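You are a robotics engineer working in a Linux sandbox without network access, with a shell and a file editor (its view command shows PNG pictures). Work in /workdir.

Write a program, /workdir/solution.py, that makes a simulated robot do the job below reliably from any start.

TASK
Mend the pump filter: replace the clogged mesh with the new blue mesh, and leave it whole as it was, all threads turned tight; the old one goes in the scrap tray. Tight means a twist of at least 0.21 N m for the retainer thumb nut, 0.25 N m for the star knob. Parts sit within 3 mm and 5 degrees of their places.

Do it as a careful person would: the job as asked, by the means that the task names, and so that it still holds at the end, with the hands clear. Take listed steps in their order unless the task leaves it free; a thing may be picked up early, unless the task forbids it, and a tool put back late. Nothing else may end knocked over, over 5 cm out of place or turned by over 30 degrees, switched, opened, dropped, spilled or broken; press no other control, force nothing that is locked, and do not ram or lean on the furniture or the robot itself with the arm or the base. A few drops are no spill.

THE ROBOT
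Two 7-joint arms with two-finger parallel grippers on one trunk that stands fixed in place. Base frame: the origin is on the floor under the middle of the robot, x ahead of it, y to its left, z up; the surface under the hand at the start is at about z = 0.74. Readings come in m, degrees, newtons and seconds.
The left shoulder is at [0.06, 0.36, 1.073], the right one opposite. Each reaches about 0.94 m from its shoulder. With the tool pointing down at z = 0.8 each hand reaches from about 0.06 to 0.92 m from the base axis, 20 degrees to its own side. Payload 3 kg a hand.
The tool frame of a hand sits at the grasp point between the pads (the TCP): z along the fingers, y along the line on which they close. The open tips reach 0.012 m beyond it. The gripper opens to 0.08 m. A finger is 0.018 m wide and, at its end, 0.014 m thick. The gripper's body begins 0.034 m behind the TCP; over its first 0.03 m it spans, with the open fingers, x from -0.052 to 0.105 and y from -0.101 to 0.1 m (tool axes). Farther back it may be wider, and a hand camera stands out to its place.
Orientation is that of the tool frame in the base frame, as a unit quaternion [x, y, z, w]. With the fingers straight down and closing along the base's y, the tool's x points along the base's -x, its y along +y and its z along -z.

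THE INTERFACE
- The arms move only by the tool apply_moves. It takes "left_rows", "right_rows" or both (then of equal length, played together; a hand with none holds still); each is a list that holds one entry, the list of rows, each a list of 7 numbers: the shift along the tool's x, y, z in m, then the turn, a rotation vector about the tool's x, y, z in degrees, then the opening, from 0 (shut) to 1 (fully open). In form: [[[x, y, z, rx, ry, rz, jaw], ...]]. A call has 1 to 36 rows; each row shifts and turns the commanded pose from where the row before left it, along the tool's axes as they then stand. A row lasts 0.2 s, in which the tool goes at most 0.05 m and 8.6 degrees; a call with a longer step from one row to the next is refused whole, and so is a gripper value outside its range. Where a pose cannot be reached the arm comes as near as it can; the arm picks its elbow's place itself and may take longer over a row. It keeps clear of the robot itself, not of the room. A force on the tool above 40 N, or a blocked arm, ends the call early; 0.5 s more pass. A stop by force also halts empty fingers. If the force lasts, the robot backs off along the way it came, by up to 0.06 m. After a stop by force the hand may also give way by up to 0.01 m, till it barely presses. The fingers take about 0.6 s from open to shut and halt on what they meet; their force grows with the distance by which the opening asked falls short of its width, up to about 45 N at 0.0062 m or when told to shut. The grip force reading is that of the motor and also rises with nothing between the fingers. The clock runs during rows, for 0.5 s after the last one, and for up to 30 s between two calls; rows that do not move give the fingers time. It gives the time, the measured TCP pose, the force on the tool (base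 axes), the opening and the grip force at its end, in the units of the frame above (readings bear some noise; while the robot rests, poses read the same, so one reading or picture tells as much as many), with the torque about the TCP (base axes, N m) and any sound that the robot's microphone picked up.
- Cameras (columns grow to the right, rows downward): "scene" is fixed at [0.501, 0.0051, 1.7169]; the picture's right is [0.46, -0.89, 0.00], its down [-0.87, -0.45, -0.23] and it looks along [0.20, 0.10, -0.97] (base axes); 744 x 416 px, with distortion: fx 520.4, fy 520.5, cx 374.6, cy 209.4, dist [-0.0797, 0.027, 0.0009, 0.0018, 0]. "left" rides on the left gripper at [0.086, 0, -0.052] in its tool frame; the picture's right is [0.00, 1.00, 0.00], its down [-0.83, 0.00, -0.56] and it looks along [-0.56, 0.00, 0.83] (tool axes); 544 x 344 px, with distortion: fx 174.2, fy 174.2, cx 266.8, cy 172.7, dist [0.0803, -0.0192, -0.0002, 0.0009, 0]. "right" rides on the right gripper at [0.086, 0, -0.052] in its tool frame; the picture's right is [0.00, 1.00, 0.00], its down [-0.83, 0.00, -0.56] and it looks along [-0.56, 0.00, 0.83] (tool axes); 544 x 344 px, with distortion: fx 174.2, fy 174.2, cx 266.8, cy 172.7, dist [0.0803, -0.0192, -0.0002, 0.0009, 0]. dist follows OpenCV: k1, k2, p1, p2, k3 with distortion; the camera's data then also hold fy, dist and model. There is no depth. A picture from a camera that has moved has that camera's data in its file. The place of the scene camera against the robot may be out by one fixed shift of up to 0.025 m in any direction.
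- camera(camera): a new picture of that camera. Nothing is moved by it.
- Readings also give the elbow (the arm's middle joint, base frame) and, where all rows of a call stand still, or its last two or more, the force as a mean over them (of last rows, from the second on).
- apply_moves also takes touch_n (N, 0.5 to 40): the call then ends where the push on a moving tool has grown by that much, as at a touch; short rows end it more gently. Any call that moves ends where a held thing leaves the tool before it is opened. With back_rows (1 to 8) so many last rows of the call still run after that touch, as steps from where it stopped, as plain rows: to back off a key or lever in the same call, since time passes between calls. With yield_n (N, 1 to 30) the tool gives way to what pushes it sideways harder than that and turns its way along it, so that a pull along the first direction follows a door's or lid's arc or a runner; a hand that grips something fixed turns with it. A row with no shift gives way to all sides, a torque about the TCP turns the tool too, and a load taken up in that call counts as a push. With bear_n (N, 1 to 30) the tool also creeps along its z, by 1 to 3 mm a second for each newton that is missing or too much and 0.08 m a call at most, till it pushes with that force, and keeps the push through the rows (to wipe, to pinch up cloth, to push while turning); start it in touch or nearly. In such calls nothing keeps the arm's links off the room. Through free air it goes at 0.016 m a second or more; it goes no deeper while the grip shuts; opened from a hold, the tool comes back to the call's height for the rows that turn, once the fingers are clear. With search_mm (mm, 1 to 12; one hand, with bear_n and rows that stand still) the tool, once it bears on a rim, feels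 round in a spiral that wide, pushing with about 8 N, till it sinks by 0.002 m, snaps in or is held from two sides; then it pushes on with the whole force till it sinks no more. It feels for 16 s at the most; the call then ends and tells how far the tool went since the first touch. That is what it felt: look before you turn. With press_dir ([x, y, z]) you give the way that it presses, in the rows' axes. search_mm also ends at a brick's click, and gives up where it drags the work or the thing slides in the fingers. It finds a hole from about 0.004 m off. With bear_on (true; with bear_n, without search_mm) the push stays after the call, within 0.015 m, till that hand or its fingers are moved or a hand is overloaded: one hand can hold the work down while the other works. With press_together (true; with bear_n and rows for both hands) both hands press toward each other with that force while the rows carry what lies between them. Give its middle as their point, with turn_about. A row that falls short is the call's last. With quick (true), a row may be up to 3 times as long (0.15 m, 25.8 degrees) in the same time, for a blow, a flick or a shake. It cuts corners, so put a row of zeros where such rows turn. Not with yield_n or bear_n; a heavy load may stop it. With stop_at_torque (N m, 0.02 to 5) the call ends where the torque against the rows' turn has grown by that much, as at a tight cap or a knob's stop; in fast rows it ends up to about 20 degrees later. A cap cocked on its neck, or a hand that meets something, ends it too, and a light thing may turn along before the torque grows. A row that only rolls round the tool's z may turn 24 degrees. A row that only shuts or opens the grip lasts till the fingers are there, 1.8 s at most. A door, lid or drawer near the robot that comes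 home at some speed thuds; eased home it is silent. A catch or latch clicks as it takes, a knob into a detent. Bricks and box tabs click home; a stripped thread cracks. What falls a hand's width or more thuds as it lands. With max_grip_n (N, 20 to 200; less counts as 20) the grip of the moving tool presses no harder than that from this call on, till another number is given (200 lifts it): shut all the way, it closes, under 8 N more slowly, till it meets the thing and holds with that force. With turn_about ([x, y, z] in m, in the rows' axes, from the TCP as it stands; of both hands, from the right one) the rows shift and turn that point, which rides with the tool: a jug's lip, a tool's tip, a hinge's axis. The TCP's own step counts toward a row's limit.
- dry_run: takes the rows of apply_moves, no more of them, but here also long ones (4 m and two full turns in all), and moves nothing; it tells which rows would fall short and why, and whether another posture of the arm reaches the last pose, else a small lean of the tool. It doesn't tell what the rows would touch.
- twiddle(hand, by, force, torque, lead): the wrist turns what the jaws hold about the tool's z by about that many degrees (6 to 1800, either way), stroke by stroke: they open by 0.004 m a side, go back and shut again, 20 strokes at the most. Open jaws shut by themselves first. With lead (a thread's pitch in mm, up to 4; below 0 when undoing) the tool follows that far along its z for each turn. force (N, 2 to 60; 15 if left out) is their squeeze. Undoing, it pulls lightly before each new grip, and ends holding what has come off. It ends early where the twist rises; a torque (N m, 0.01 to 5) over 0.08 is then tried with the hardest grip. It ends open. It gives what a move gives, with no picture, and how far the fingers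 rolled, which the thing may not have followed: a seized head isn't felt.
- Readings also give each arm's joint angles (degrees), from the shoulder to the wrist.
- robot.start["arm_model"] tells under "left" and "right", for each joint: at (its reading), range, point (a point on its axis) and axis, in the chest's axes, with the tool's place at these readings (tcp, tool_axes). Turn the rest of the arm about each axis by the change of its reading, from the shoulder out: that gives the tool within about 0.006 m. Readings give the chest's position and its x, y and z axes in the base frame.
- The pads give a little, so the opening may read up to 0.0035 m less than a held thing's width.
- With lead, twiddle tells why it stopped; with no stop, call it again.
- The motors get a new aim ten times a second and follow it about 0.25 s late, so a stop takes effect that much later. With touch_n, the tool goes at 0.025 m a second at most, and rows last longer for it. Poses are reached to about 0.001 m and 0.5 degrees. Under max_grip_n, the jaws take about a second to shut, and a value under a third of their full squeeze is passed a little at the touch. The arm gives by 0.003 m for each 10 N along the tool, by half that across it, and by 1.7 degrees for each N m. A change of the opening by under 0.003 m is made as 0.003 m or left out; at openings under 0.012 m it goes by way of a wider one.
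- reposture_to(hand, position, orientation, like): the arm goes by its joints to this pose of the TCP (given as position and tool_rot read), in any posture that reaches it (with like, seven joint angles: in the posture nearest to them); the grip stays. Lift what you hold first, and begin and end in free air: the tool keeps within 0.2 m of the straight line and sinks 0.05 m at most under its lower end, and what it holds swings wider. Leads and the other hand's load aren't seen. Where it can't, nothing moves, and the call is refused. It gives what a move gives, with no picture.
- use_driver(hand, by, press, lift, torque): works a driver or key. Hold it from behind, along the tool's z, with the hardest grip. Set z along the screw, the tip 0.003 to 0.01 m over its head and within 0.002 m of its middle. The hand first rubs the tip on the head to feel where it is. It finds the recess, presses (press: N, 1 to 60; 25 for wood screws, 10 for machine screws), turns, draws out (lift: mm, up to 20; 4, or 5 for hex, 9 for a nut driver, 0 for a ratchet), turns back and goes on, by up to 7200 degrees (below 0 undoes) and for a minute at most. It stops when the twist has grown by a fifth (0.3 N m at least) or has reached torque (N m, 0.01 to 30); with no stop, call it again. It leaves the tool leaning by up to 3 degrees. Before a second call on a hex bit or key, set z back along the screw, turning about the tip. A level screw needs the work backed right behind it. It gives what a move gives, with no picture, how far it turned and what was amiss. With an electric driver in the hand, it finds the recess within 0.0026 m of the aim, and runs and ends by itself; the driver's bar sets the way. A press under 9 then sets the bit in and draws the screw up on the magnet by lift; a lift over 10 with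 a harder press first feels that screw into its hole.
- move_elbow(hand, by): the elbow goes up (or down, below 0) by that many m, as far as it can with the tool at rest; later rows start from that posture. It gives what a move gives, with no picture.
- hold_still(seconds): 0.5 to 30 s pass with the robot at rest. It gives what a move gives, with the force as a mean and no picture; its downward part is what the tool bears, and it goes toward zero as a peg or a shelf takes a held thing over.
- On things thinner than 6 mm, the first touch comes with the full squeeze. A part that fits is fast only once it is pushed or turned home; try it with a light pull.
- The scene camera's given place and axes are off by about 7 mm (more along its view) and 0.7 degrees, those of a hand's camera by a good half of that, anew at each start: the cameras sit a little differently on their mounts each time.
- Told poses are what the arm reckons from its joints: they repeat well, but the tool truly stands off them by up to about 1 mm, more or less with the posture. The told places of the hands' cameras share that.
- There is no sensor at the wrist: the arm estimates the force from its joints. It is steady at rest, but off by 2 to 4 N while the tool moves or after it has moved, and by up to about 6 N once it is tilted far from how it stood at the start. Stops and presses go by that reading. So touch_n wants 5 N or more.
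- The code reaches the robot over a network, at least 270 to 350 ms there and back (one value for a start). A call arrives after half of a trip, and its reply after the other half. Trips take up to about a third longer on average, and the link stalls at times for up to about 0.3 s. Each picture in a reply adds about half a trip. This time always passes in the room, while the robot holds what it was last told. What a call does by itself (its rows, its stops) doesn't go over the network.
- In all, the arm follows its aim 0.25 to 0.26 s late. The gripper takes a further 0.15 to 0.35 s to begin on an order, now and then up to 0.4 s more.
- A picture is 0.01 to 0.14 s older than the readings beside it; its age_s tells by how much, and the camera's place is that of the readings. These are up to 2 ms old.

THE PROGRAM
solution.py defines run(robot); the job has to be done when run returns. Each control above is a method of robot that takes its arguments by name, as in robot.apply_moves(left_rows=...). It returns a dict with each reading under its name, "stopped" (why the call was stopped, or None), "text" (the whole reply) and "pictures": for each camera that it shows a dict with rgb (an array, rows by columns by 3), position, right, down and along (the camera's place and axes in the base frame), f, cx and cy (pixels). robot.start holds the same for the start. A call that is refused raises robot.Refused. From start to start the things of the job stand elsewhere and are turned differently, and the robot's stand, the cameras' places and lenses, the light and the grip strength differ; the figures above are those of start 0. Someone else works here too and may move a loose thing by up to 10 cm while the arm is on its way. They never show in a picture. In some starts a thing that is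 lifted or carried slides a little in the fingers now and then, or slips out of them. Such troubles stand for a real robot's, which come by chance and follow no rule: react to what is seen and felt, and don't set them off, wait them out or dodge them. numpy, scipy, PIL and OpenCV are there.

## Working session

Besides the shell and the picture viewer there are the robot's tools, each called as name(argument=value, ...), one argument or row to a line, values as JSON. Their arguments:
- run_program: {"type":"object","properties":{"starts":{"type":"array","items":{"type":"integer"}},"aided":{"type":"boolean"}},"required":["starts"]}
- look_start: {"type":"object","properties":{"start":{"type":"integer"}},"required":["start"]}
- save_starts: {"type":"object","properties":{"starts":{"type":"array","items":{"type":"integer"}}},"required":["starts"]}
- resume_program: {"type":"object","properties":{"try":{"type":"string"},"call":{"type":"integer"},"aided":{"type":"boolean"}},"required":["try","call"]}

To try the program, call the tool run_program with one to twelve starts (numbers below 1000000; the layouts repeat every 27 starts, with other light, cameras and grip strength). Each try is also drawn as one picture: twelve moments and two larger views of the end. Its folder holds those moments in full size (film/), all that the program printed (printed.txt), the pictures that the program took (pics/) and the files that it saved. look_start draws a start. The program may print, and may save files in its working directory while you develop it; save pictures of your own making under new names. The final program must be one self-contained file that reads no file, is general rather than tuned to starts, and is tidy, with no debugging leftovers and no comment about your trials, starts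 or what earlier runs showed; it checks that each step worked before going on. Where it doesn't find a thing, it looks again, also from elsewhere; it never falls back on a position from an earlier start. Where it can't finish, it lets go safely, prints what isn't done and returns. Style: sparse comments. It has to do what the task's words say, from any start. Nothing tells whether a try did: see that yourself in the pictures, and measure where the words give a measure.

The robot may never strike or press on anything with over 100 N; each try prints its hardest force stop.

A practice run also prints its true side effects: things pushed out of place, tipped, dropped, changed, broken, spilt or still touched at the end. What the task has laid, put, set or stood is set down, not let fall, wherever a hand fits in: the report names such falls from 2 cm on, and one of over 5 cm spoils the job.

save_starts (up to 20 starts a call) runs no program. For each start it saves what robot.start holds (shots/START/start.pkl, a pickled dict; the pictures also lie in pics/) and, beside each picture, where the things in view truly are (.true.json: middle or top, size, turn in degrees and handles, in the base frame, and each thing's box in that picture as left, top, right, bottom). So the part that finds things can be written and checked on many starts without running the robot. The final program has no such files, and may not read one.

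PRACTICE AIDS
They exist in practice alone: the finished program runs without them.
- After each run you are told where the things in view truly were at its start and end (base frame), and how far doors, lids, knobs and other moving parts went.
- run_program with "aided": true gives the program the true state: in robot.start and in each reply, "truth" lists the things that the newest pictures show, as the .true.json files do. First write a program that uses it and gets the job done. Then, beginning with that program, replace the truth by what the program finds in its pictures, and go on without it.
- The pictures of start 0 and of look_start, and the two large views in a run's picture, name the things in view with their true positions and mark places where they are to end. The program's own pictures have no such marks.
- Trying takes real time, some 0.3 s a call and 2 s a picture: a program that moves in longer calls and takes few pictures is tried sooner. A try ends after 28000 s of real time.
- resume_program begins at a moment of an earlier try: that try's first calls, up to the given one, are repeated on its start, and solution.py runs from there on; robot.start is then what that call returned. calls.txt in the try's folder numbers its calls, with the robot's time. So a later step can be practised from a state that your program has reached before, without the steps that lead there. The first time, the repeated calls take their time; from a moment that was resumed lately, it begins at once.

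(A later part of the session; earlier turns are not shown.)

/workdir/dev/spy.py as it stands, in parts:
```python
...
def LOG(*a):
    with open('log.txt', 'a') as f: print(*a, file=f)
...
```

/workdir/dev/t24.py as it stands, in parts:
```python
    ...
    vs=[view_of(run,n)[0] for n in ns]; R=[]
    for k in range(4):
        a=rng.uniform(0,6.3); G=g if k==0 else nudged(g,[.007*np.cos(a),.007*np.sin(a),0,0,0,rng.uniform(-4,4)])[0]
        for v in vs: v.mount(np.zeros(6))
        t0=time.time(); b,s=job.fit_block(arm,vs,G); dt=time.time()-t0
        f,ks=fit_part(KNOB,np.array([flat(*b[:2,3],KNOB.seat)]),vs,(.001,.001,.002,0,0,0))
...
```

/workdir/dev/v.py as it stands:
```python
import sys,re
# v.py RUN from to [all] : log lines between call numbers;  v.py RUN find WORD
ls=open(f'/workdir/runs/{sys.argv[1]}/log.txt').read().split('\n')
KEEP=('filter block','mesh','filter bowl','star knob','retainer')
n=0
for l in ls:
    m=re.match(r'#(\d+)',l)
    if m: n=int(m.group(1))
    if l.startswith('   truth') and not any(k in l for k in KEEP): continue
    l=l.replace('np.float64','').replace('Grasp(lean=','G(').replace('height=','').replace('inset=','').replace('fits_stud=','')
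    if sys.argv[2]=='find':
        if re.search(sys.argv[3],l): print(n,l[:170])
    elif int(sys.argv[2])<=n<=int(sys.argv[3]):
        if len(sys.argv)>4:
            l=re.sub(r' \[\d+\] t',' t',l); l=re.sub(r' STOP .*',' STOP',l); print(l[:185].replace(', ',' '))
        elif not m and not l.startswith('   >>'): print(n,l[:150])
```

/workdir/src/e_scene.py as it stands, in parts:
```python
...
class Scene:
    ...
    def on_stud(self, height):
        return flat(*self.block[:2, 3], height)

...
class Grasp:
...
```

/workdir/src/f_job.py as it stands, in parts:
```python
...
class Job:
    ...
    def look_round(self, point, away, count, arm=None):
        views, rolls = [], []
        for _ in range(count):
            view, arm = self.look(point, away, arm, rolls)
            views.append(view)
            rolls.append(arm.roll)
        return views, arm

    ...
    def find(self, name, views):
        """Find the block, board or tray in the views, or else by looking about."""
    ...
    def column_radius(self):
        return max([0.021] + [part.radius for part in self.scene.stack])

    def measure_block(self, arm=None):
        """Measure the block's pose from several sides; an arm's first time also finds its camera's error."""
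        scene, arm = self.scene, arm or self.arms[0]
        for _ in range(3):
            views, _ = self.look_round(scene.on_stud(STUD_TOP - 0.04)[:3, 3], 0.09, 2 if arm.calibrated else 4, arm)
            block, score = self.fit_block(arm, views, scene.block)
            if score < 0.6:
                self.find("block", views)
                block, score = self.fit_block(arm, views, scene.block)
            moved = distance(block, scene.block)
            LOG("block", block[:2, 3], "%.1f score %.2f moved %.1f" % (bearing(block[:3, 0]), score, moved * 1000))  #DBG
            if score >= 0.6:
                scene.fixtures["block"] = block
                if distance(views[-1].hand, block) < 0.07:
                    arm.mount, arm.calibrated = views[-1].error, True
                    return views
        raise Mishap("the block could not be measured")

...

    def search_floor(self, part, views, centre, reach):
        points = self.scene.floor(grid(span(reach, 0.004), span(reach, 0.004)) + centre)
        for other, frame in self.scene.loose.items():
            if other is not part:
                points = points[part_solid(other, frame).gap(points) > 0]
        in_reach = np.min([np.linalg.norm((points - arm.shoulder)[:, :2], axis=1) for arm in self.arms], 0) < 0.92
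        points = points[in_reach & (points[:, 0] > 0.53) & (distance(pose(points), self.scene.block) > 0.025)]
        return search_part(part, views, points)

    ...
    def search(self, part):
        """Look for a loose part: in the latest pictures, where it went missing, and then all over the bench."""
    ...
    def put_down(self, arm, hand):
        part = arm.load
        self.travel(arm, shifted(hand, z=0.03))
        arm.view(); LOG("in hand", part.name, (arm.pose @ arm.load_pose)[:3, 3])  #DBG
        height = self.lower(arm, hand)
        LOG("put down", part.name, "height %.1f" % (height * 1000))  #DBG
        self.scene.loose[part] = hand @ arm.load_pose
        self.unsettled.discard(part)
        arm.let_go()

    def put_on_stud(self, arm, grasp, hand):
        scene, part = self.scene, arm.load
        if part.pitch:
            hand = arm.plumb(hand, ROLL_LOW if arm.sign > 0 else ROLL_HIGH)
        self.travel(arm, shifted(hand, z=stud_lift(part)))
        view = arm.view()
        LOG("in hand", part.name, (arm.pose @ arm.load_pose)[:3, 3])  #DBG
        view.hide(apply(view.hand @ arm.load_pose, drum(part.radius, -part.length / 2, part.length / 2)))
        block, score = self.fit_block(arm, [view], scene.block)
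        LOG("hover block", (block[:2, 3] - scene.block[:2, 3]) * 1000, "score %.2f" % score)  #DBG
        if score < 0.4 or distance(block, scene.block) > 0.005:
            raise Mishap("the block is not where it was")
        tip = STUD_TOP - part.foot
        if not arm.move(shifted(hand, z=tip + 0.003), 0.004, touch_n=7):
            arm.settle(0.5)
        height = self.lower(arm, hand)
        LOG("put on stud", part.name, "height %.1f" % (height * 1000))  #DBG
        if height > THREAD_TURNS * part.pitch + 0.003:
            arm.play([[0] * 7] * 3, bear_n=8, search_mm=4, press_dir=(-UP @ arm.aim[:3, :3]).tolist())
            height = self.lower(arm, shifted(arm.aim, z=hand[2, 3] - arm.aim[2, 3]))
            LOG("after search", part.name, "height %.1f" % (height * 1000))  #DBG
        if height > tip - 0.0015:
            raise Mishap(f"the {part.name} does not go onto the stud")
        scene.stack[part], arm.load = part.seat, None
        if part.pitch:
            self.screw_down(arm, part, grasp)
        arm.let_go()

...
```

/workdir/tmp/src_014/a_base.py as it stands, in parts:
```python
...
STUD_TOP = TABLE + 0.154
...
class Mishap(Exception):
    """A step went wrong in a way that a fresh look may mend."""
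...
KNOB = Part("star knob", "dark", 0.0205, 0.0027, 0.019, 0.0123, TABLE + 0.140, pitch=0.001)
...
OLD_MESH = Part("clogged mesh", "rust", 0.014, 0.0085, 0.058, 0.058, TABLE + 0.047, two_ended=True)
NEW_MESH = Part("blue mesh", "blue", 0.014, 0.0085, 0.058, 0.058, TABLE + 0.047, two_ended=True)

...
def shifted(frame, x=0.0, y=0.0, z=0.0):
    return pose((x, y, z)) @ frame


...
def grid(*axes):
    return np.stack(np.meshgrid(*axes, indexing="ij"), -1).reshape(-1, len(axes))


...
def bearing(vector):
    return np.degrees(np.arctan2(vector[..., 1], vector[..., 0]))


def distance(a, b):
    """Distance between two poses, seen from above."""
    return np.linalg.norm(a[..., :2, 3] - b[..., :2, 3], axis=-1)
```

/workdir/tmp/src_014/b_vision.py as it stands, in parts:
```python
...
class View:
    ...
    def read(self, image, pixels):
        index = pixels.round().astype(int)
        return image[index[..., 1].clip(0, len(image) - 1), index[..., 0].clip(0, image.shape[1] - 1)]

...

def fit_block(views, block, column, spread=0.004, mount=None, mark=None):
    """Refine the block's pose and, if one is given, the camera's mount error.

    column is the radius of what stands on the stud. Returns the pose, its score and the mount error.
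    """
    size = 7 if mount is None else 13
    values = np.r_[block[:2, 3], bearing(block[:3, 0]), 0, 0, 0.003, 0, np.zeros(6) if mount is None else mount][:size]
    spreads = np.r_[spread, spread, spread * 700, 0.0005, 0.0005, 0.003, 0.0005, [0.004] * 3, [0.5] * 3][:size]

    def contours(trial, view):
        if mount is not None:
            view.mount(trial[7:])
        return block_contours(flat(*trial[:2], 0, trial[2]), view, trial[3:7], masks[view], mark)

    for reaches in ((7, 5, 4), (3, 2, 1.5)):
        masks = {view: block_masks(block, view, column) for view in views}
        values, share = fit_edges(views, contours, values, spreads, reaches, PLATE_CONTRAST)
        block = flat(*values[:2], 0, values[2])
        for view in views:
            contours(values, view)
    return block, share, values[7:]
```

```bash
cd /workdir; python3 - <<'E'
p='/workdir/src/f_job.py'; s=open(p).read()
a=s.index('    def measure_block(self'); b=s.index('    def search_floor(')
s=s[:a]+'''    def measure_block(self):
        """Measure the block's pose from several sides. The first time also finds the camera's mount error."""
        scene, arm = self.scene, self.arms[0]
        for wanted in (0.75, 0.7, 0.6):
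            views, _ = self.look_round(scene.on_stud(STUD_TOP - 0.04)[:3, 3], 0.09, 2 if arm.calibrated else 4, arm)
            block, score, mount = self.fit_block(arm, views)
            if score < 0.6:
                self.find("block", views)
                block, score, mount = self.fit_block(arm, views)
            LOG("block", block[:2, 3], "%.1f score %.2f moved %.1f" % (  #DBG
                bearing(block[:3, 0]), score, distance(block, scene.block) * 1000))  #DBG
            if score >= 0.6:
                scene.fixtures["block"] = block
            if score >= wanted and distance(views[-1].hand, block) < 0.07:
                if not arm.calibrated:
                    LOG("mount", arm.side, mount[:3] * 1000, mount[3:])  #DBG
                    arm.mount, arm.calibrated = mount, True
                return views
        raise Mishap("the block could not be measured")

    def fit_block(self, arm, views):
        """The best fit of the block from starts round its last place: pose, score and mount error."""
        column, fits = self.column_radius(), []
        for x, y in grid((0, -0.008, 0.008), (0, -0.008, 0.008)):
            fit = fit_block(views, shifted(self.scene.block, x, y), column, None if arm.calibrated else np.zeros(6))
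            if not arm.calibrated:
                for _ in range(2):
                    fit = fit_block(views, fit[0], column, fit[2], (KNOB.bore, KNOB.seat + KNOB.length / 2))
            fits.append(fit)
            if arm.calibrated and fit[1] > 0.85:
                break
        return max(fits, key=lambda fit: fit[1])

'''+s[b:]
s=s.replace("block, score = self.fit_block(arm, [view], scene.block)","block, score, _ = fit_block([view], scene.block, self.column_radius())")
open(p,'w').write(s)
p='/workdir/src/b_vision.py'; s=open(p).read()
s=s.replace("def fit_block(views, block, column, spread=0.004, mount=None, mark=None):","def fit_block(views, block, column, mount=None, mark=None):")
s=s.replace("np.r_[spread, spread, spread * 700, 0.0005,","np.r_[0.004, 0.004, 2.8, 0.0005,")
open(p,'w').write(s)
E
grep -n "calibrated\|fit_block\|measure_block" src/*.py
```

```text
src/b_vision.py:207:def fit_block(views, block, column, mount=None, mark=None):
src/d_arm.py:31:        self.mount, self.calibrated = np.zeros(6), False
src/f_job.py:142:    def measure_block(self):
src/f_job.py:146:            views, _ = self.look_round(scene.on_stud(STUD_TOP - 0.04)[:3, 3], 0.09, 2 if arm.calibrated else 4, arm)
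src/f_job.py:147:            block, score, mount = self.fit_block(arm, views)
src/f_job.py:150:                block, score, mount = self.fit_block(arm, views)
src/f_job.py:156:                if not arm.calibrated:
src/f_job.py:158:                    arm.mount, arm.calibrated = mount, True
src/f_job.py:162:    def fit_block(self, arm, views):
src/f_job.py:166:            fit = fit_block(views, shifted(self.scene.block, x, y), column, None if arm.calibrated else np.zeros(6))
src/f_job.py:167:            if not arm.calibrated:
src/f_job.py:169:                    fit = fit_block(views, fit[0], column, fit[2], (KNOB.bore, KNOB.seat + KNOB.length / 2))
src/f_job.py:171:            if arm.calibrated and fit[1] > 0.85:
src/f_job.py:221:        views = self.measure_block()
src/f_job.py:250:        self.measure_block()
src/f_job.py:371:        block, score, _ = fit_block([view], scene.block, self.column_radius())
src/f_job.py:455:                        self.measure_block()
```

```bash
cd /workdir; sed -i 's/b,s=job.fit_block(arm,vs,G); dt/job.scene.fixtures["block"]=G; b,s,mt=job.fit_block(arm,vs); [v.mount(mt) for v in vs]; dt/; s/for k in range(4):/for k in range(3):/; s/N+=4/N+=3/' dev/t24.py; grep -A4 "picture left" runs/01[035]_*/log.txt | grep examine | grep -v bowl | cut -c6-150 | head -20; cd dev; (python3 t24.py 0 a > ../tmp/a.txt & python3 t24.py 1 a > ../tmp/b.txt; wait); cat ../tmp/a.txt ../tmp/b.txt
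```

```text
010_start13/log.txt-examine clogged mesh [0.8588 0.2853 0.7729] [ 0. -0.  1.] scores [0.83 0.83 0.56 0.44]
010_start13/log.txt-examine clogged mesh [0.8548 0.2908 0.7729] [0. 0. 1.] scores [0.86 0.88 0.58 0.55]
010_start16/log.txt-examine clogged mesh [0.9248 0.1608 0.7731] [0. 0. 1.] scores [0.78 0.79 0.39 0.38]
010_start16/log.txt-examine clogged mesh [0.9224 0.164  0.7732] [0. 0. 1.] scores [0.77 0.76 0.62 0.61]
010_start8/log.txt-examine thumb nut [0.8987 0.2046 0.751 ] [0. 0. 1.] scores [0.41 0.51 0.5  0.49]
010_start8/log.txt-examine thumb nut [0.9119 0.2015 0.7536] [ 0.5244 -0.8515  0.    ] scores [0.39 0.43 0.43 0.43]
10_start0 0.92 0.92 0.91 | knob 0.75/-0.1 0.75/-0.1 0.75/-0.1 | spread 0.0 
10_start13 0.94 0.94 0.94 | knob 0.82/-0.2 0.81/-0.2 0.82/-0.2 | spread 0.0 
10_start18 0.90 0.91 0.90 | knob 0.79/-0.5 0.79/-0.5 0.80/-0.5 | spread 0.0 
10_start2 0.91 0.92 0.91 | knob 0.88/-0.4 0.88/-0.4 0.88/-0.4 | spread 0.0 
10_start26 0.88 0.88 0.88 | knob 0.89/-0.2 0.89/-0.2 0.88/-0.2 | spread 0.0 
10_start5 0.93 0.93 0.92 | knob 0.81/-0.4 0.81/-0.4 0.81/-0.4 | spread 0.0 
13_start0 0.92 0.92 0.92 | knob 0.75/-0.2 0.76/-0.3 0.76/-0.3 | spread 0.0 
13_start12 0.91 0.91 0.91 | knob 0.85/-0.3 0.85/-0.3 0.85/-0.3 | spread 0.0 
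13_start18 0.92 0.93 0.93 | knob 0.81/-0.3 0.80/-0.3 0.80/-0.3 | spread 0.0 
13_start24 0.90 0.90 0.91 | knob 0.84/-0.4 0.84/-0.4 0.84/-0.4 | spread 0.0 
13_start3 0.92 0.92 0.92 | knob 0.89/-0.2 0.89/-0.2 0.89/-0.2 | spread 0.0 
13_start7 0.93 0.93 0.94 | knob 0.89/-0.2 0.89/-0.2 0.89/-0.2 | spread 0.0 
15_start30 0.93 0.93 0.92 | knob 0.82/-0.2 0.83/-0.2 0.83/-0.2 | spread 0.0 
15_start38 0.84 0.84 0.84 | knob 0.81/-0.2 0.81/-0.3 0.81/-0.2 | spread 0.0 
15_start41 0.96 0.96 0.96 | knob 0.88/-0.2 0.88/-0.2 0.88/-0.2 | spread 0.0 
15_start44 0.94 0.94 0.94 | knob 0.88/-0.3 0.88/-0.2 0.88/-0.3 | spread 0.0 
15_start49 0.92 0.92 0.92 | knob 0.87/-0.3 0.87/-0.3 0.87/-0.3 | spread 0.0 
15_start52 0.93 0.94 0.93 | knob 0.84/-0.4 0.84/-0.4 0.83/-0.4 | spread 0.0 
0 54 10.3s
10_start1 0.94 0.93 0.94 | knob 0.89/-0.2 0.88/-0.2 0.88/-0.2 | spread 0.0 
10_start16 0.85 0.85 0.86 | knob 0.77/-0.3 0.78/-0.3 0.77/-0.3 | spread 0.0 
10_start19 0.92 0.92 0.92 | knob 0.88/-0.2 0.88/-0.3 0.88/-0.3 | spread 0.0 
10_start21 0.91 0.92 0.91 | knob 0.84/-0.1 0.85/-0.2 0.85/-0.2 | spread 0.0 
10_start4 0.95 0.95 0.95 | knob 0.79/-0.3 0.78/-0.3 0.79/-0.3 | spread 0.0 
10_start8 0.92 0.92 0.92 | knob 0.88/-0.3 0.88/-0.3 0.88/-0.3 | spread 0.0 
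13_start10 0.95 0.95 0.95 | knob 0.88/-0.4 0.88/-0.4 0.88/-0.4 | spread 0.0 
13_start16 0.85 0.85 0.85 | knob 0.77/-0.5 0.78/-0.5 0.77/-0.5 | spread 0.1 
13_start21 0.89 0.89 0.89 | knob 0.86/-0.3 0.87/-0.3 0.86/-0.3 | spread 0.0 
13_start26 0.86 0.87 0.86 | knob 0.89/-0.2 0.89/-0.2 0.89/-0.2 | spread 0.0 
13_start6 0.94 0.94 0.94 | knob 0.87/-0.2 0.87/-0.2 0.87/-0.2 | spread 0.0 
13_start8 0.90 0.91 0.90 | knob 0.87/-0.3 0.87/-0.3 0.87/-0.3 | spread 0.0 
15_start36 0.86 0.86 0.86 | knob 0.75/-0.4 0.75/-0.4 0.74/-0.4 | spread 0.0 
15_start39 0.88 0.88 0.88 | knob 0.83/-0.3 0.83/-0.3 0.83/-0.3 | spread 0.0 
15_start42 0.90 0.91 0.91 | knob 0.88/-0.3 0.88/-0.3 0.88/-0.3 | spread 0.0 
15_start47 0.94 0.95 0.94 | knob 0.87/-0.4 0.87/-0.4 0.87/-0.4 | spread 0.0 
15_start50 0.93 0.92 0.93 | knob 0.87/-0.4 0.87/-0.4 0.86/-0.4 | spread 0.0 
15_start53 0.90 0.90 0.91 | knob 0.87/-0.3 0.87/-0.3 0.87/-0.3 | spread 0.0 
0 54 8.9s
```

```bash
cd /workdir; python3 dev/v.py 015_start53 find 'twiddle|>> .*(roll|twist)' | cut -c1-260 | head -14; grep -A3 " twiddle " runs/015_start53/log.txt | grep ">>" | head -4; for r in runs/015_*; do echo -n "${r:9} "; python3 - $r <<'E'
import sys,re
L=open(sys.argv[1]+'/log.txt').read().split('\n'); out=[]
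for i,l in enumerate(L):
    m=re.search(r'twiddle r by=(\d+) force=\d+ torque=([\d.]+) lead=([\d.]+)',l)
    if m:
        t=' '.join(L[i+1:i+4]); d=re.search(r'rolled (?:by )?(?:about )?(-?\d+)',t)
        out.append('%s%s:%s%s'%('N' if m[3]=='1.25' else 'K',m[2],d[1] if d else '?','!' if 'STOP' in l and 'torque asked' in l+t else ''))
print(' '.join(out))
E
done
```

```text
259 #259 [1437] t 655.0 twiddle r by=720 force=40 torque=0.3 lead=1.25 p [0.7073, -0.1458, 0.8683] tilt 0.5 F [0.5, 1.4, 0.0] Tz 0.17 w 0.0418 g 0.0 q [6, 48, 42] STOP the tw
259    >> fingers rolled: 621.0
259    >> stopped: the twist at the wrist rose to the torque asked for
260 #260 [1468] t 661.4 twiddle r by=25 force=40 torque=0.45 lead=1.25 p [0.7073, -0.1459, 0.8684] tilt 0.5 F [0.8, 1.9, 0.0] Tz 0.01 w 0.0418 g 0.1 q [10, 48, 65] 
260    >> fingers rolled: 25.0
261 #261 [1521] t 673.9 twiddle r by=25 force=40 torque=0.3 lead=1.25 p [0.7074, -0.1462, 0.8683] tilt 0.4 F [-0.8, 1.7, 0.0] Tz 0.12 w 0.0415 g 0.1 q [11, 48, 68] STOP the t
261    >> fingers rolled: 1.0
261    >> stopped: the twist at the wrist rose to the torque asked for
322 #322 [2102] t 844.3 twiddle r by=720 force=40 torque=0.3 lead=1.0 p [0.7069, -0.1456, 0.8957] tilt 0.5 F [-0.1, 0.8, -0.9] Tz 0.14 w 0.063 g 0.1 q [-8, 51, -54] STOP the 
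322    >> fingers rolled: 370.0
322    >> stopped: the twist at the wrist rose to the torque asked for
323 #323 [2143] t 857.6 twiddle r by=25 force=40 torque=0.45 lead=1.0 p [0.7068, -0.1454, 0.8956] tilt 0.4 F [0.4, 0.8, 0.7] Tz 0.03 w 0.0622 g 0.1 q [-6, 50, -47] STOP the t
323    >> fingers rolled: 6.0
323    >> stopped: the twist at the wrist rose to the torque asked for
   >> fingers rolled: 621.0
   >> strokes: 5
   >> stopped: the twist at the wrist rose to the torque asked for
   >> fingers rolled: 25.0
start30 N0.3:?! N0.45:? N0.3:?! K0.3:?! K0.45:?!
start36 N0.3:?! N0.45:?! K0.3:?! K0.45:?!
start38 
start39 N0.3:?! N0.45:? N0.3:?! K0.3:?! K0.45:?!
start41 N0.3:?! N0.45:?! K0.3:?! K0.45:?!
start42 N0.3:?! N0.45:? N0.3:?! K0.3:?! K0.45:?!
start44 N0.3:?! N0.45:? N0.3:?! K0.3:?! K0.45:?!
start47 N0.3:?! N0.45:? N0.3:?! K0.3:?! K0.45:?!
start49 N0.3:?! N0.45:?! K0.3:?! K0.45:?!
start50 N0.3:?! N0.45:? N0.3:?! K0.3:?! K0.45:?!
start52 N0.3:?! N0.45:? N0.3:?! K0.3:?! K0.45:?!
start53 N0.3:?! N0.45:? N0.3:?! K0.3:?! K0.45:?!
```

```bash
cd /workdir; grep -ih "sound\|crack\|thud\|heard" runs/015_*/log.txt | sort | uniq -c | head; for r in runs/015_*; do echo "${r:9}" $(grep -E "^(put on stud|after search|put down)" $r/log.txt | sed -E 's/put on stud /S:/; s/after search /!!/; s/put down /D:/; s/star knob/K/; s/thumb nut/N/; s/retainer/R/; s/clogged mesh/O/; s/blue mesh/M/; s/bowl/B/; s/ height /=/' | tr '\n' ' '); done; python3 dev/v.py 015_start36 find '@ plan' | cut -c1-140
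```

```text
start30 D:K=0.9 D:B=-1.3 D:N=-0.6 D:R=-0.6 D:O=-0.5 S:M=0.4 S:R=0.4 S:N=15.7 !!N=8.1 S:B=21.0 !!B=0.1 S:K=13.4 !!K=5.7
start36 D:K=0.2 D:B=-1.3 D:N=0.1 D:N=-3.4 D:R=-1.1 D:O=-0.0 S:M=26.0 !!M=-1.0 S:R=-0.2 S:N=38.7 !!N=7.4 S:B=0.3 S:K=11.9 !!K=4.3
start38 D:K=-0.6 D:B=0.2 D:N=0.3 D:R=2.1 D:O=-1.0
start39 D:K=-0.3 D:B=-0.5 D:N=0.1 D:R=0.4 D:O=-1.0 S:M=-0.1 S:R=-0.2 S:N=14.8 !!N=7.4 S:B=0.5 S:K=5.7
start41 D:K=0.2 D:B=-0.6 D:N=0.1 D:R=-1.1 D:O=-0.0 S:M=0.2 S:R=0.4 S:N=13.9 !!N=6.2 S:B=21.6 !!B=0.4 S:K=13.3 !!K=5.4
start42 D:K=0.1 D:B=-1.1 D:N=0.3 D:R=-0.6 D:O=-1.1 S:M=9.5 !!M=0.2 S:R=-0.6 S:N=7.7 S:B=0.0 S:K=4.8
start44 D:K=0.8 D:B=0.3 D:N=0.4 D:R=-1.1 D:O=-0.4 S:M=7.2 !!M=-3.8 S:R=46.7 !!R=36.4 S:N=7.8 S:B=-0.1 S:K=13.8 !!K=5.8
start47 D:K=0.0 D:B=0.6 D:N=-0.3 D:R=2.2 D:O=0.1 S:M=-0.8 S:R=-0.5 S:N=14.0 !!N=7.0 S:B=-1.1 S:K=6.8
start49 D:K=-1.0 D:B=0.1 D:N=0.7 D:R=-0.5 D:O=0.1 S:M=8.6 !!M=-0.8 S:R=25.6 !!R=0.4 S:N=13.9 !!N=7.1 S:B=-1.0 S:K=12.9 !!K=6.0
start50 D:K=2.5 D:B=-0.7 D:N=-0.9 D:R=-0.7 D:O=-1.0 S:M=-0.1 S:R=0.6 S:N=14.3 !!N=7.1 S:B=0.2 S:K=12.2 !!K=5.5
start52 D:K=0.4 D:B=0.4 D:N=-0.4 D:R=0.5 D:O=-0.4 S:M=-0.1 S:R=-0.7 S:N=7.0 S:B=-1.0 S:K=13.4 !!K=5.5
start53 D:K=0.0 D:B=-0.4 D:N=-0.4 D:R=-0.8 D:O=-0.5 D:M=-0.6 D:M=0.2 S:M=-0.5 S:R=-0.5 S:N=9.9 S:B=-0.2 S:K=12.2 !!K=4.3
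19 @ plan right G(0, 0.0065, 0, True, endwise=False, tips_to=None) [ 0.7694 -0.092   0.896 ] [ 0.782 -0.394  0.764] bench
64 @ plan right G(0, 0.032, 0, True, endwise=False, tips_to=None) [ 0.7706 -0.0927  0.8625] [ 0.602  -0.412   0.8295] bench
78 @ plan right G(0, 0.008, 0, True, endwise=False, tips_to=None) [ 0.771  -0.0927  0.87  ] [ 0.728 -0.448  0.763] bench
125 @ plan right G(155, -0.009, 0.0, False, endwise=False, tips_to=G(136, -0.006, 0.0065, False, endwise=False, tips_to=None)) [ 0.7325 -0.4
139 @ plan right G(0, 0.0108, 0, True, endwise=False, tips_to=None) [ 0.7713 -0.0939  0.8608] [ 0.728  -0.448   0.7638] bench
155 @ plan right G(42, 0.018, 0.003, True, endwise=False, tips_to=None) [ 0.7694 -0.0945  0.8362] [0.7744 0.1468 0.7932] tray
173 @ plan right G(42, 0.018, 0.003, True, endwise=False, tips_to=None) [ 0.6923 -0.295   0.7971] [ 0.7694 -0.0945  0.8362] stud
192 @ plan right G(0, 0.0108, 0, True, endwise=False, tips_to=None) [ 0.73   -0.4471  0.7638] [ 0.7714 -0.0937  0.8608] stud
208 @ plan right G(0, 0.008, 0, True, endwise=False, tips_to=None) [0.7061 0.0289 0.7552] [ 0.7712 -0.0936  0.87  ] stud
256 @ plan right G(0, 0.032, 0, True, endwise=False, tips_to=None) [ 0.6027 -0.411   0.8295] [ 0.7733 -0.0942  0.8625] stud
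272 @ plan right G(0, 0.0065, 0, True, endwise=False, tips_to=None) [ 0.7853 -0.3939  0.7637] [ 0.7734 -0.0943  0.896 ] stud
```

```bash
cd /workdir; python3 dev/v.py 015_start36 117 136 a | cut -c1-200; echo; python3 dev/v.py 015_start44 170 204 a | cut -c1-220 | grep -v "^#[0-9]* picture"
```

```text
#117 t 276.4 13 rows r  p [0.7706 -0.0926 0.8791] tilt 0.3 F [1.3 -1.8 -0.3] Tz 0.05 w 0.0265 g 41.9 q [-34 65 -186] 
#118 t 278.2 5 rows r touch_n=8 p [0.7704 -0.0917 0.8939] tilt 0.3 F [0.7 -1.1 -1.6] Tz -0.06 w 0.0265 g 41.7 q [-34 66 -186] 
draw up 0.014 False rose 15.4 [0.7 -1.1 -1.6]
#119 t 280.2 6 rows r touch_n=13 p [0.7704 -0.0921 0.9227] tilt 0.3 F [-0.8 -1.0 -0.9] Tz -0.04 w 0.0265 g 41.8 q [-33 69 -186] 
draw up 0.029458333333333808 False rose 30.2 [-0.8 -1.0 -0.9]
#120 t 285.6 19 rows r  p [0.7301 -0.4466 0.7946] tilt 0.2 F [0.0 0.0 -0.5] Tz -0.04 w 0.0265 g 42.3 q [-30 44 -163] 
#121 picture right
   truth pump filter block [0.77 -0.095 0.817] yaw -107.0 tilt 0
   truth retainer thumb nut [0.728 -0.447 0.786] yaw 128.0 tilt 0
in hand thumb nut [ 0.7301 -0.4466  0.7866]
#122 t 289.2 11 rows r touch_n=6.5 p [0.73 -0.4473 0.7631] tilt 0.2 F [-0.2 0.2 -1.3] Tz 0.14 w 0.0265 g 42.0 q [-31 42 -162] STOP
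put down thumb nut height 0.1
#123 t 291.4 1 rows r  p [0.73 -0.4473 0.7631] tilt 0.2 F [-0.2 0.4 -1.1] Tz 0.14 w 0.0405 g 0.0 q [-31 42 -162] 
#124 t 293.1 4 rows r  p [0.7295 -0.448 0.8225] tilt 0.3 F [-0.4 -0.5 -0.4] Tz -0.04 w 0.0405 g 0.0 q [-29 46 -168] 
#125 picture right
   truth retainer thumb nut [0.728 -0.448 0.755] yaw 128.0 tilt 0
examine thumb nut [ 0.73   -0.4466  0.7572] [-0.2818 -0.0015 -0.9595] scores [0.79 0.86 0.79 0.58]
@ bring thumb nut bench [ 0.73   -0.4466  0.7572] [-0.2818 -0.0015 -0.9595]
@ plan right G(155 -0.009 0.0 False endwise=False tips_to=G(136 -0.006 0.0065 False endwise=False tips_to=None)) [ 0.7325 -0.4466  0.7658] [0.6829 0.0145 0.7581] bench
#126 t 299.7 15 rows r  p [0.7342 -0.4465 0.7873] tilt 8.9 F [-0.4 -1.1 -1.5] Tz 0.14 w 0.0405 g 0.1 q [6 27 -20] 
#127 t 301.5 5 rows r touch_n=8 p [0.7342 -0.4458 0.7662] tilt 8.9 F [-1.0 -0.5 0.3] Tz 0.15 w 0.0405 g 0.0 q [6 26 -21] 
#128 t 302.9 1 rows r max_grip_n=200 p [0.7342 -0.4459 0.7663] tilt 8.9 F [-1.1 -0.6 0.4] Tz 0.14 w 0.027 g 42.2 q [6 26 -21] 
#129 t 310.9 36 rows r  p [0.6939 -0.0826 0.8197] tilt 38.4 F [-1.9 -2.1 -2.7] Tz 0.2 w 0.027 g 41.7 q [-44 -17 -113] 
#130 t 313.1 7 rows r  p [0.683 0.0138 0.7873] tilt 46.0 F [-2.1 -4.3 -3.9] Tz 0.37 w 0.027 g 42.4 q [-32 -28 -134] 
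#131 picture right
   truth retainer thumb nut [0.694 0.02 0.787] yaw -39.0 tilt 55
   truth clogged mesh [0.771 -0.095 0.816] yaw -107.0 tilt 0
in hand thumb nut [0.6903 0.0182 0.7844]
#132 t 316.4 10 rows r touch_n=6.5 p [0.6827 0.0144 0.7547] tilt 46.0 F [-1.9 -3.8 -0.1] Tz 0.46 w 0.027 g 41.4 q [-29 -30 -134] 
put down thumb nut height -3.4
#133 t 317.8 1 rows r  p [0.6831 0.0132 0.755] tilt 45.9 F [-2.0 -6.0 -0.3] Tz 0.39 w 0.0408 g 0.0 q [-29 -30 -134] 
#134 t 321.0 12 rows r  p [0.69 0.0193 0.8231] tilt 0.2 F [-0.9 -0.6 -0.2] Tz -0.01 w 0.041 g 0.1 q [-29 55 -171] 
#135 picture right
   truth retainer thumb nut [0.705 0.028 0.747] yaw -24.0 tilt 0
examine thumb nut [0.7056 0.0281 0.7469] [0. 0. 1.] scores [0.12 0.88 0.81 0.6 ]
@ bring thumb nut bench [0.7056 0.0281 0.7469] [0. 0. 1.]
#136 t 324.5 6 rows r  p [0.7707 -0.0923 0.9443] tilt 0.3 F [-1.1 -0.2 -0.8] Tz 0.06 w 0.041 g 0.0 q [-24 69 -175] 

#170 t 441.2 3 rows r touch_n=6.5 p [0.687 -0.0795 0.8324] tilt 42.4 F [1.9 0.3 9.7] Tz 0.15 w 0.0268 g 21.7 q [-124 10 -76] 
after search blue mesh height -3.8
#171 t 443.1 1 rows r  p [0.687 -0.0795 0.8323] tilt 42.4 F [1.2 -0.3 -0.2] Tz 0.13 w 0.0409 g 0.1 q [-124 10 -76] 
#172 t 446.3 11 rows r  p [0.6907 -0.077 0.9402] tilt 1.0 F [-0.3 0.5 0.1] Tz -0.1 w 0.0409 g 0.0 q [-35 64 -165] 
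   truth blue mesh [0.69 -0.078 0.816] yaw -142.0 tilt 0
#174 t 449.2 7 rows r  p [0.6908 -0.0772 0.9429] tilt 0.7 F [0.9 -0.2 0.4] Tz -0.02 w 0.0409 g 0.0 q [-22 60 -82] 
block [ 0.6902 -0.0765] -54.9 score 0.96 moved 0.1
on stud blue mesh -0.0 mm over seat [-0.3755 -0.5688] score 0.74
@ bring blue mesh stud [ 0.6902 -0.0765  0.816 ] [0. 0. 1.]
#176 t 453.5 12 rows r  p [0.7139 -0.4557 0.8172] tilt 0.7 F [-0.1 -1.1 -0.3] Tz -0.02 w 0.0409 g 0.0 q [-20 43 -83] 
examine retainer [ 0.7166 -0.4548  0.753 ] [0. 0. 1.] scores [0.93 0.93 0.49 0.39]
#178 t 457.3 8 rows r  p [0.7142 -0.4552 0.8186] tilt 0.7 F [0.6 -0.4 0.0] Tz -0.17 w 0.0409 g 0.2 q [-35 47 -164] 
examine retainer [ 0.7166 -0.4548  0.7531] [0. 0. 1.] scores [0.94 0.94 0.37 0.35]
@ bring retainer stud [ 0.7166 -0.4548  0.7531] [0. 0. 1.]
@ plan right G(0 0.0108 0 True endwise=False tips_to=None) [ 0.7166 -0.4548  0.7639] [ 0.6902 -0.0765  0.8608] stud
#180 t 460.9 3 rows r  p [0.7149 -0.4548 0.7845] tilt 0.7 F [-0.1 -0.1 0.8] Tz -0.14 w 0.046 g 0.1 q [-36 44 -159] 
#181 t 462.8 5 rows r touch_n=8 p [0.713 -0.455 0.7637] tilt 0.8 F [-0.4 -0.5 0.0] Tz -0.18 w 0.046 g 0.0 q [-37 43 -158] 
#182 t 465.2 1 rows r max_grip_n=30 p [0.7131 -0.4549 0.7639] tilt 0.7 F [-0.2 -0.6 0.1] Tz -0.17 w 0.0301 g 24.7 q [-37 43 -158] 
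#183 t 470.7 23 rows r  p [0.6896 -0.0771 0.9226] tilt 0.3 F [-1.0 0.0 -0.4] Tz -0.16 w 0.0301 g 24.4 q [-36 61 -160] 
   truth mesh retainer [0.693 -0.075 0.912] yaw -51.0 tilt 1
in hand retainer [ 0.6896 -0.0771  0.9118]
hover block [-0.0173 -0.2643] score 0.92
#185 t 472.9 3 rows r touch_n=7 p [0.6896 -0.0765 0.9124] tilt 0.4 F [0.2 0.6 0.2] Tz -0.13 w 0.0301 g 24.0 q [-37 60 -160] 
#186 t 474.7 15 rows r touch_n=6.5 p [0.6904 -0.0762 0.9075] tilt 0.1 F [0.1 0.3 -0.3] Tz -0.01 w 0.029 g 23.3 q [-37 59 -160] STOP
#187 t 476.3 14 rows r touch_n=6.5 p [0.6905 -0.0763 0.9075] tilt 0.1 F [0.0 0.3 0.0] Tz 0.02 w 0.029 g 22.6 q [-37 59 -160] STOP
put on stud retainer height 46.7
#188 t 480.6 3 rows r bear_n=8 search_mm=4 p [0.6859 -0.0785 0.8975] tilt 0.6 F [0.8 1.9 1.5] Tz -0.05 w 0.029 g 23.4 q [-38 57 -159] STOP
   >> the right tool went since the first touch: [-0.0045 -0.0021 -0.0099]
   >> stopped in row 3 (right hand): it sank and bears again or is held from two sides; the commanded pose is now the measured one
#189 t 482.2 12 rows r touch_n=6.5 p [0.6858 -0.0786 0.8973] tilt 0.7 F [-0.1 1.6 0.8] Tz -0.05 w 0.029 g 23.2 q [-38 57 -159] STOP
#190 t 483.7 12 rows r touch_n=6.5 p [0.6858 -0.0786 0.8972] tilt 0.7 F [-0.1 1.3 0.8] Tz -0.04 w 0.029 g 23.1 q [-38 57 -159] STOP
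after search retainer height 36.4
#191 t 485.3 1 rows r  p [0.6858 -0.0785 0.8973] tilt 0.6 F [0.6 1.4 0.6] Tz -0.04 w 0.0429 g 0.1 q [-38 57 -159] 
#192 t 486.8 3 rows r  p [0.6906 -0.0764 0.9444] tilt 0.3 F [-1.4 -1.0 0.3] Tz -0.11 w 0.0429 g 0.0 q [-35 63 -166] 
   truth mesh retainer [0.689 -0.077 0.85] yaw -45.0 tilt 0
#194 t 489.4 5 rows r  p [0.6911 -0.0761 0.9444] tilt 0.2 F [-0.2 0.0 0.8] Tz -0.14 w 0.0429 g 0.1 q [-22 59 -82] 
block [ 0.6902 -0.0765] -54.9 score 0.95 moved 0.1
on stud retainer 0.1 mm over seat [-0.504   0.0575] score 0.64
@ bring retainer stud [ 0.6902 -0.0765  0.85  ] [0. 0. 1.]
#196 t 493.1 10 rows r  p [0.8198 -0.3539 0.8221] tilt 0.1 F [0.2 -1.0 1.4] Tz -0.09 w 0.0429 g 0.1 q [-20 57 -86] 
examine thumb nut [ 0.8189 -0.3545  0.755 ] [0. 0. 1.] scores [0.91 0.91 0.79 0.63]
#198 t 496.9 6 rows r  p [0.8192 -0.3548 0.8209] tilt 0.1 F [-0.1 -0.1 1.3] Tz 0.05 w 0.0429 g 0.1 q [-37 61 -185] 
examine thumb nut [ 0.8189 -0.3546  0.755 ] [0. 0. 1.] scores [0.91 0.91 0.71 0.52]
@ bring thumb nut stud [ 0.8189 -0.3546  0.755 ] [0. 0. 1.]
@ plan right G(0 0.008 0 True endwise=False tips_to=None) [ 0.8189 -0.3546  0.763 ] [ 0.6902 -0.0765  0.87  ] stud
#200 t 501.9 7 rows r  p [0.8189 -0.354 0.7854] tilt 0.1 F [-0.8 -0.2 -0.7] Tz -0.03 w 0.0429 g 0.1 q [-25 56 -109] 
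#201 t 503.9 5 rows r touch_n=8 p [0.8192 -0.3543 0.7633] tilt 0.1 F [0.1 -1.3 -0.2] Tz -0.05 w 0.0429 g 0.0 q [-25 54 -109] 
#202 t 505.5 1 rows r max_grip_n=200 p [0.8192 -0.3543 0.7634] tilt 0.1 F [0.0 -1.5 -0.4] Tz -0.06 w 0.0266 g 41.0 q [-25 54 -109] 
#203 t 510.2 19 rows r  p [0.69 -0.0772 0.9229] tilt 0.2 F [-1.6 -0.5 0.6] Tz -0.05 w 0.0266 g 41.6 q [-38 62 -179] 
   truth retainer thumb nut [0.691 -0.076 0.914] yaw -54.0 tilt 0
in hand thumb nut [ 0.69   -0.0772  0.9149]
hover block [ 0.0678 -0.2786] score 0.97
```

```bash
cd /workdir; cat > dev/t25.py <<'E'
import sys,re,glob,numpy as np
np.set_printoptions(precision=1,suppress=True,linewidth=200)
for r in sorted(glob.glob('/workdir/runs/%s_*'%sys.argv[1])):
    L=open(r+'/log.txt').read().split('\n'); out=[];st=None;en=None; o2=[]
    for l in L:
        m=re.match(r'@ plan (\w+) Grasp.*\) \[(.*?)\] \[(.*?)\] (\w+)',l)
        if m: st=np.array(m[2].split(),float); en=np.array(m[3].split(),float) if m[4]=='stud' else None; hov=False
        m=re.search(r' p \[(.*?)\] tilt ([\d.]+)',l)
        if m: p=np.array(m[1].split(','),float)
        if m and st is not None and 'max_grip' in l: out.append('%.1f'%(np.linalg.norm((p-st)[:2])*1000)); st=None
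        if m and en is not None and 'touch_n=7' in l: o2.append('%.1f'%(np.linalg.norm((p-en)[:2])*1000)); en=None
    print(r[-7:],'pick',' '.join(out),'| hover',' '.join(o2))
E
python3 dev/t25.py 015; python3 dev/v.py 015_start44 163 170 a | cut -c1-220; ls dev/e*.py; sed -n 1,40p dev/e6.py
```

```text
start30 pick 0.8 0.4 0.9 0.9 0.8 2.4 0.6 0.4 0.3 0.2 | hover 1.4 0.9 0.4 0.5 0.5
start36 pick 1.2 0.7 1.6 1.8 1.1 0.6 2.5 0.6 0.5 0.4 0.3 | hover 1.1 0.6 0.5 1.0 0.6
start38 pick 0.9 0.3 0.4 0.6 0.8 | hover 
start39 pick 0.6 0.1 1.0 0.7 0.9 1.6 1.7 0.6 0.5 0.6 | hover 1.2 1.0 0.4 0.5 0.1
start41 pick 0.7 0.7 0.6 0.8 1.2 2.3 0.9 0.3 0.6 0.5 | hover 0.7 0.1 1.0 0.3 0.4
start42 pick 0.7 0.6 1.0 0.7 0.6 2.3 1.0 0.6 0.4 1.1 | hover 0.3 1.0 0.6 0.4 0.8
start44 pick 0.8 0.2 0.7 0.1 1.1 1.1 3.5 0.4 0.5 0.4 | hover 0.9 0.6 0.5 0.3 0.4
start47 pick 0.2 1.4 0.5 0.0 0.7 2.4 0.7 0.6 0.6 0.6 | hover 0.3 0.6 0.6 0.7 0.6
start49 pick 0.8 0.3 1.0 0.5 0.9 2.3 0.4 0.9 0.7 0.9 | hover 1.0 0.3 0.4 0.5 0.3
start50 pick 0.9 0.5 0.8 0.8 0.9 1.5 0.8 0.4 0.3 1.9 | hover 0.9 1.2 0.4 0.3 0.7
start52 pick 0.1 0.9 0.2 0.1 0.5 1.6 0.1 0.7 0.3 0.5 | hover 0.9 0.4 0.1 0.1 0.2
start53 pick 1.2 0.7 0.8 0.2 1.1 0.2 0.6 0.6 0.3 0.4 0.5 0.1 | hover 0.5 0.1 0.3 0.7 0.4
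#163 t 410.7 36 rows r  p [0.6882 -0.0828 0.9635] tilt 39.5 F [0.5 -0.6 0.3] Tz 0.07 w 0.0275 g 23.9 q [-72 6 -121] 
#164 t 411.8 1 rows r  p [0.6889 -0.0774 0.9631] tilt 42.1 F [0.1 -0.1 -0.5] Tz 0.08 w 0.0275 g 24.4 q [-82 5 -113] 
#165 picture right
   truth blue mesh [0.692 -0.076 0.944] yaw -152.0 tilt 1
in hand blue mesh [ 0.6908 -0.0766  0.9429]
hover block [-0.6458  0.6943] score 1.00
#166 t 414.3 5 rows r touch_n=7 p [0.6892 -0.077 0.9459] tilt 42.0 F [-1.0 -1.1 0.2] Tz 0.13 w 0.0275 g 23.7 q [-88 4 -107] 
#167 t 420.0 26 rows r touch_n=6.5 p [0.6894 -0.0767 0.8435] tilt 42.0 F [-0.2 -0.8 0.6] Tz 0.06 w 0.0275 g 23.8 q [-120 8 -80] STOP
#168 t 421.6 6 rows r touch_n=6.5 p [0.6895 -0.0766 0.8434] tilt 42.0 F [0.0 -0.4 0.4] Tz 0.01 w 0.0275 g 23.7 q [-120 8 -80] STOP
put on stud blue mesh height 7.2
#169 t 439.7 3 rows r bear_n=8 search_mm=4 p [0.6871 -0.0795 0.8324] tilt 42.4 F [2.0 0.2 7.3] Tz 0.15 w 0.0268 g 22.0 q [-124 10 -76] 
   >> the right tool went since the first touch: [-0.0016 -0.0026 -0.0023]
#170 t 441.2 3 rows r touch_n=6.5 p [0.687 -0.0795 0.8324] tilt 42.4 F [1.9 0.3 9.7] Tz 0.15 w 0.0268 g 21.7 q [-124 10 -76] 
after search blue mesh height -3.8
dev/e1.py
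dev/e10.py
dev/e2.py
dev/e3.py
dev/e4.py
dev/e5.py
dev/e6.py
dev/e7.py
dev/e8.py
dev/e9.py
dev/explib.py


def run(robot):
    robot = Spy(robot); arm = Arm(robot, 'right')
    def err(tag):
        d = arm.pose; LOG('E', tag, ((d[:3, 3] - arm.aim[:3, 3]) * 1000).round(1), turn_vector(d[:3, :3] @ arm.aim[:3, :3].T).round(1))
    def at(p, lean=0, roll=0, head=0):
        p = np.array(p, float); o = turn(0, 0, head) @ arm.outward(p)
        return arm.compose(p[None], lean * np.cross(o, UP)[None], np.array([roll]))[0]
    far = robot.start['right_position'][0] > 0.5667
    x = 0.80 if far else 0.70
    for r in (0.5, 0.56, 0.62):
        for head in (0, 45, 90, -45, -90):
            for roll in (-180,):
                p = np.array([0.06 + r, -0.36, 0.795])
                h = pose(p, turn(0, 0, head + 180) @ turn(0, 42, 0) @ DOWN)
                mid = [at(p + UP * 0.1, 0, roll) for roll in (-90, np.clip(-180 - head + (360 if head > 45 else 0), -200, 100))]
                if head > 45: mid[0] = at(p + UP * 0.1, 0, 0)
                rows, last = [], arm.aim
                for t in mid + [shifted(h, z=0.1), h]:
                    c = np.linalg.inv(last) @ t; rows.append([*map(float, c[:3, 3]), *map(float, turn_vector(c[:3, :3])), 1.0]); last = t
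                LOG('DRY', r, head)
                try:
                    r_ = robot.dry_run(right_rows=[rows])
                    if r == 0.5 and head == 0: LOG(list(r_.keys()))
                except robot.Refused: pass
    P = at((x, -0.2, 1.0), 0, -90)
    arm.move(P, 0.04); err('travel')
    for i in range(3): arm.play([[0] * 6 + [0.08]] * 2); err('still')
    for d in (0.5, 0.5, 0.5, -0.5, -0.5, -0.5, 1, -1, 2, -2): arm.move(shifted(arm.aim, x=d / 1000)); err('dx %.1f' % d)
    for i in range(3):
        arm.move(shifted(P, z=-0.05), 0.005); err('down')
        arm.move(shifted(P, z=-0.06), 0.002); err('down slow')
        arm.move(shifted(P, z=-0.062), 0.002); err('down 2')
        arm.move(P); err('up')
    for i in range(2):
        arm.move(shifted(P, z=-0.04), 0.005, touch_n=7); err('down touch')
        arm.move(P); err('up')
    for a in (150, -150, 150, -150, 20, -20):
        arm.play(arm.turn_rows(a, 0.08)); err('roll %d' % a)
```

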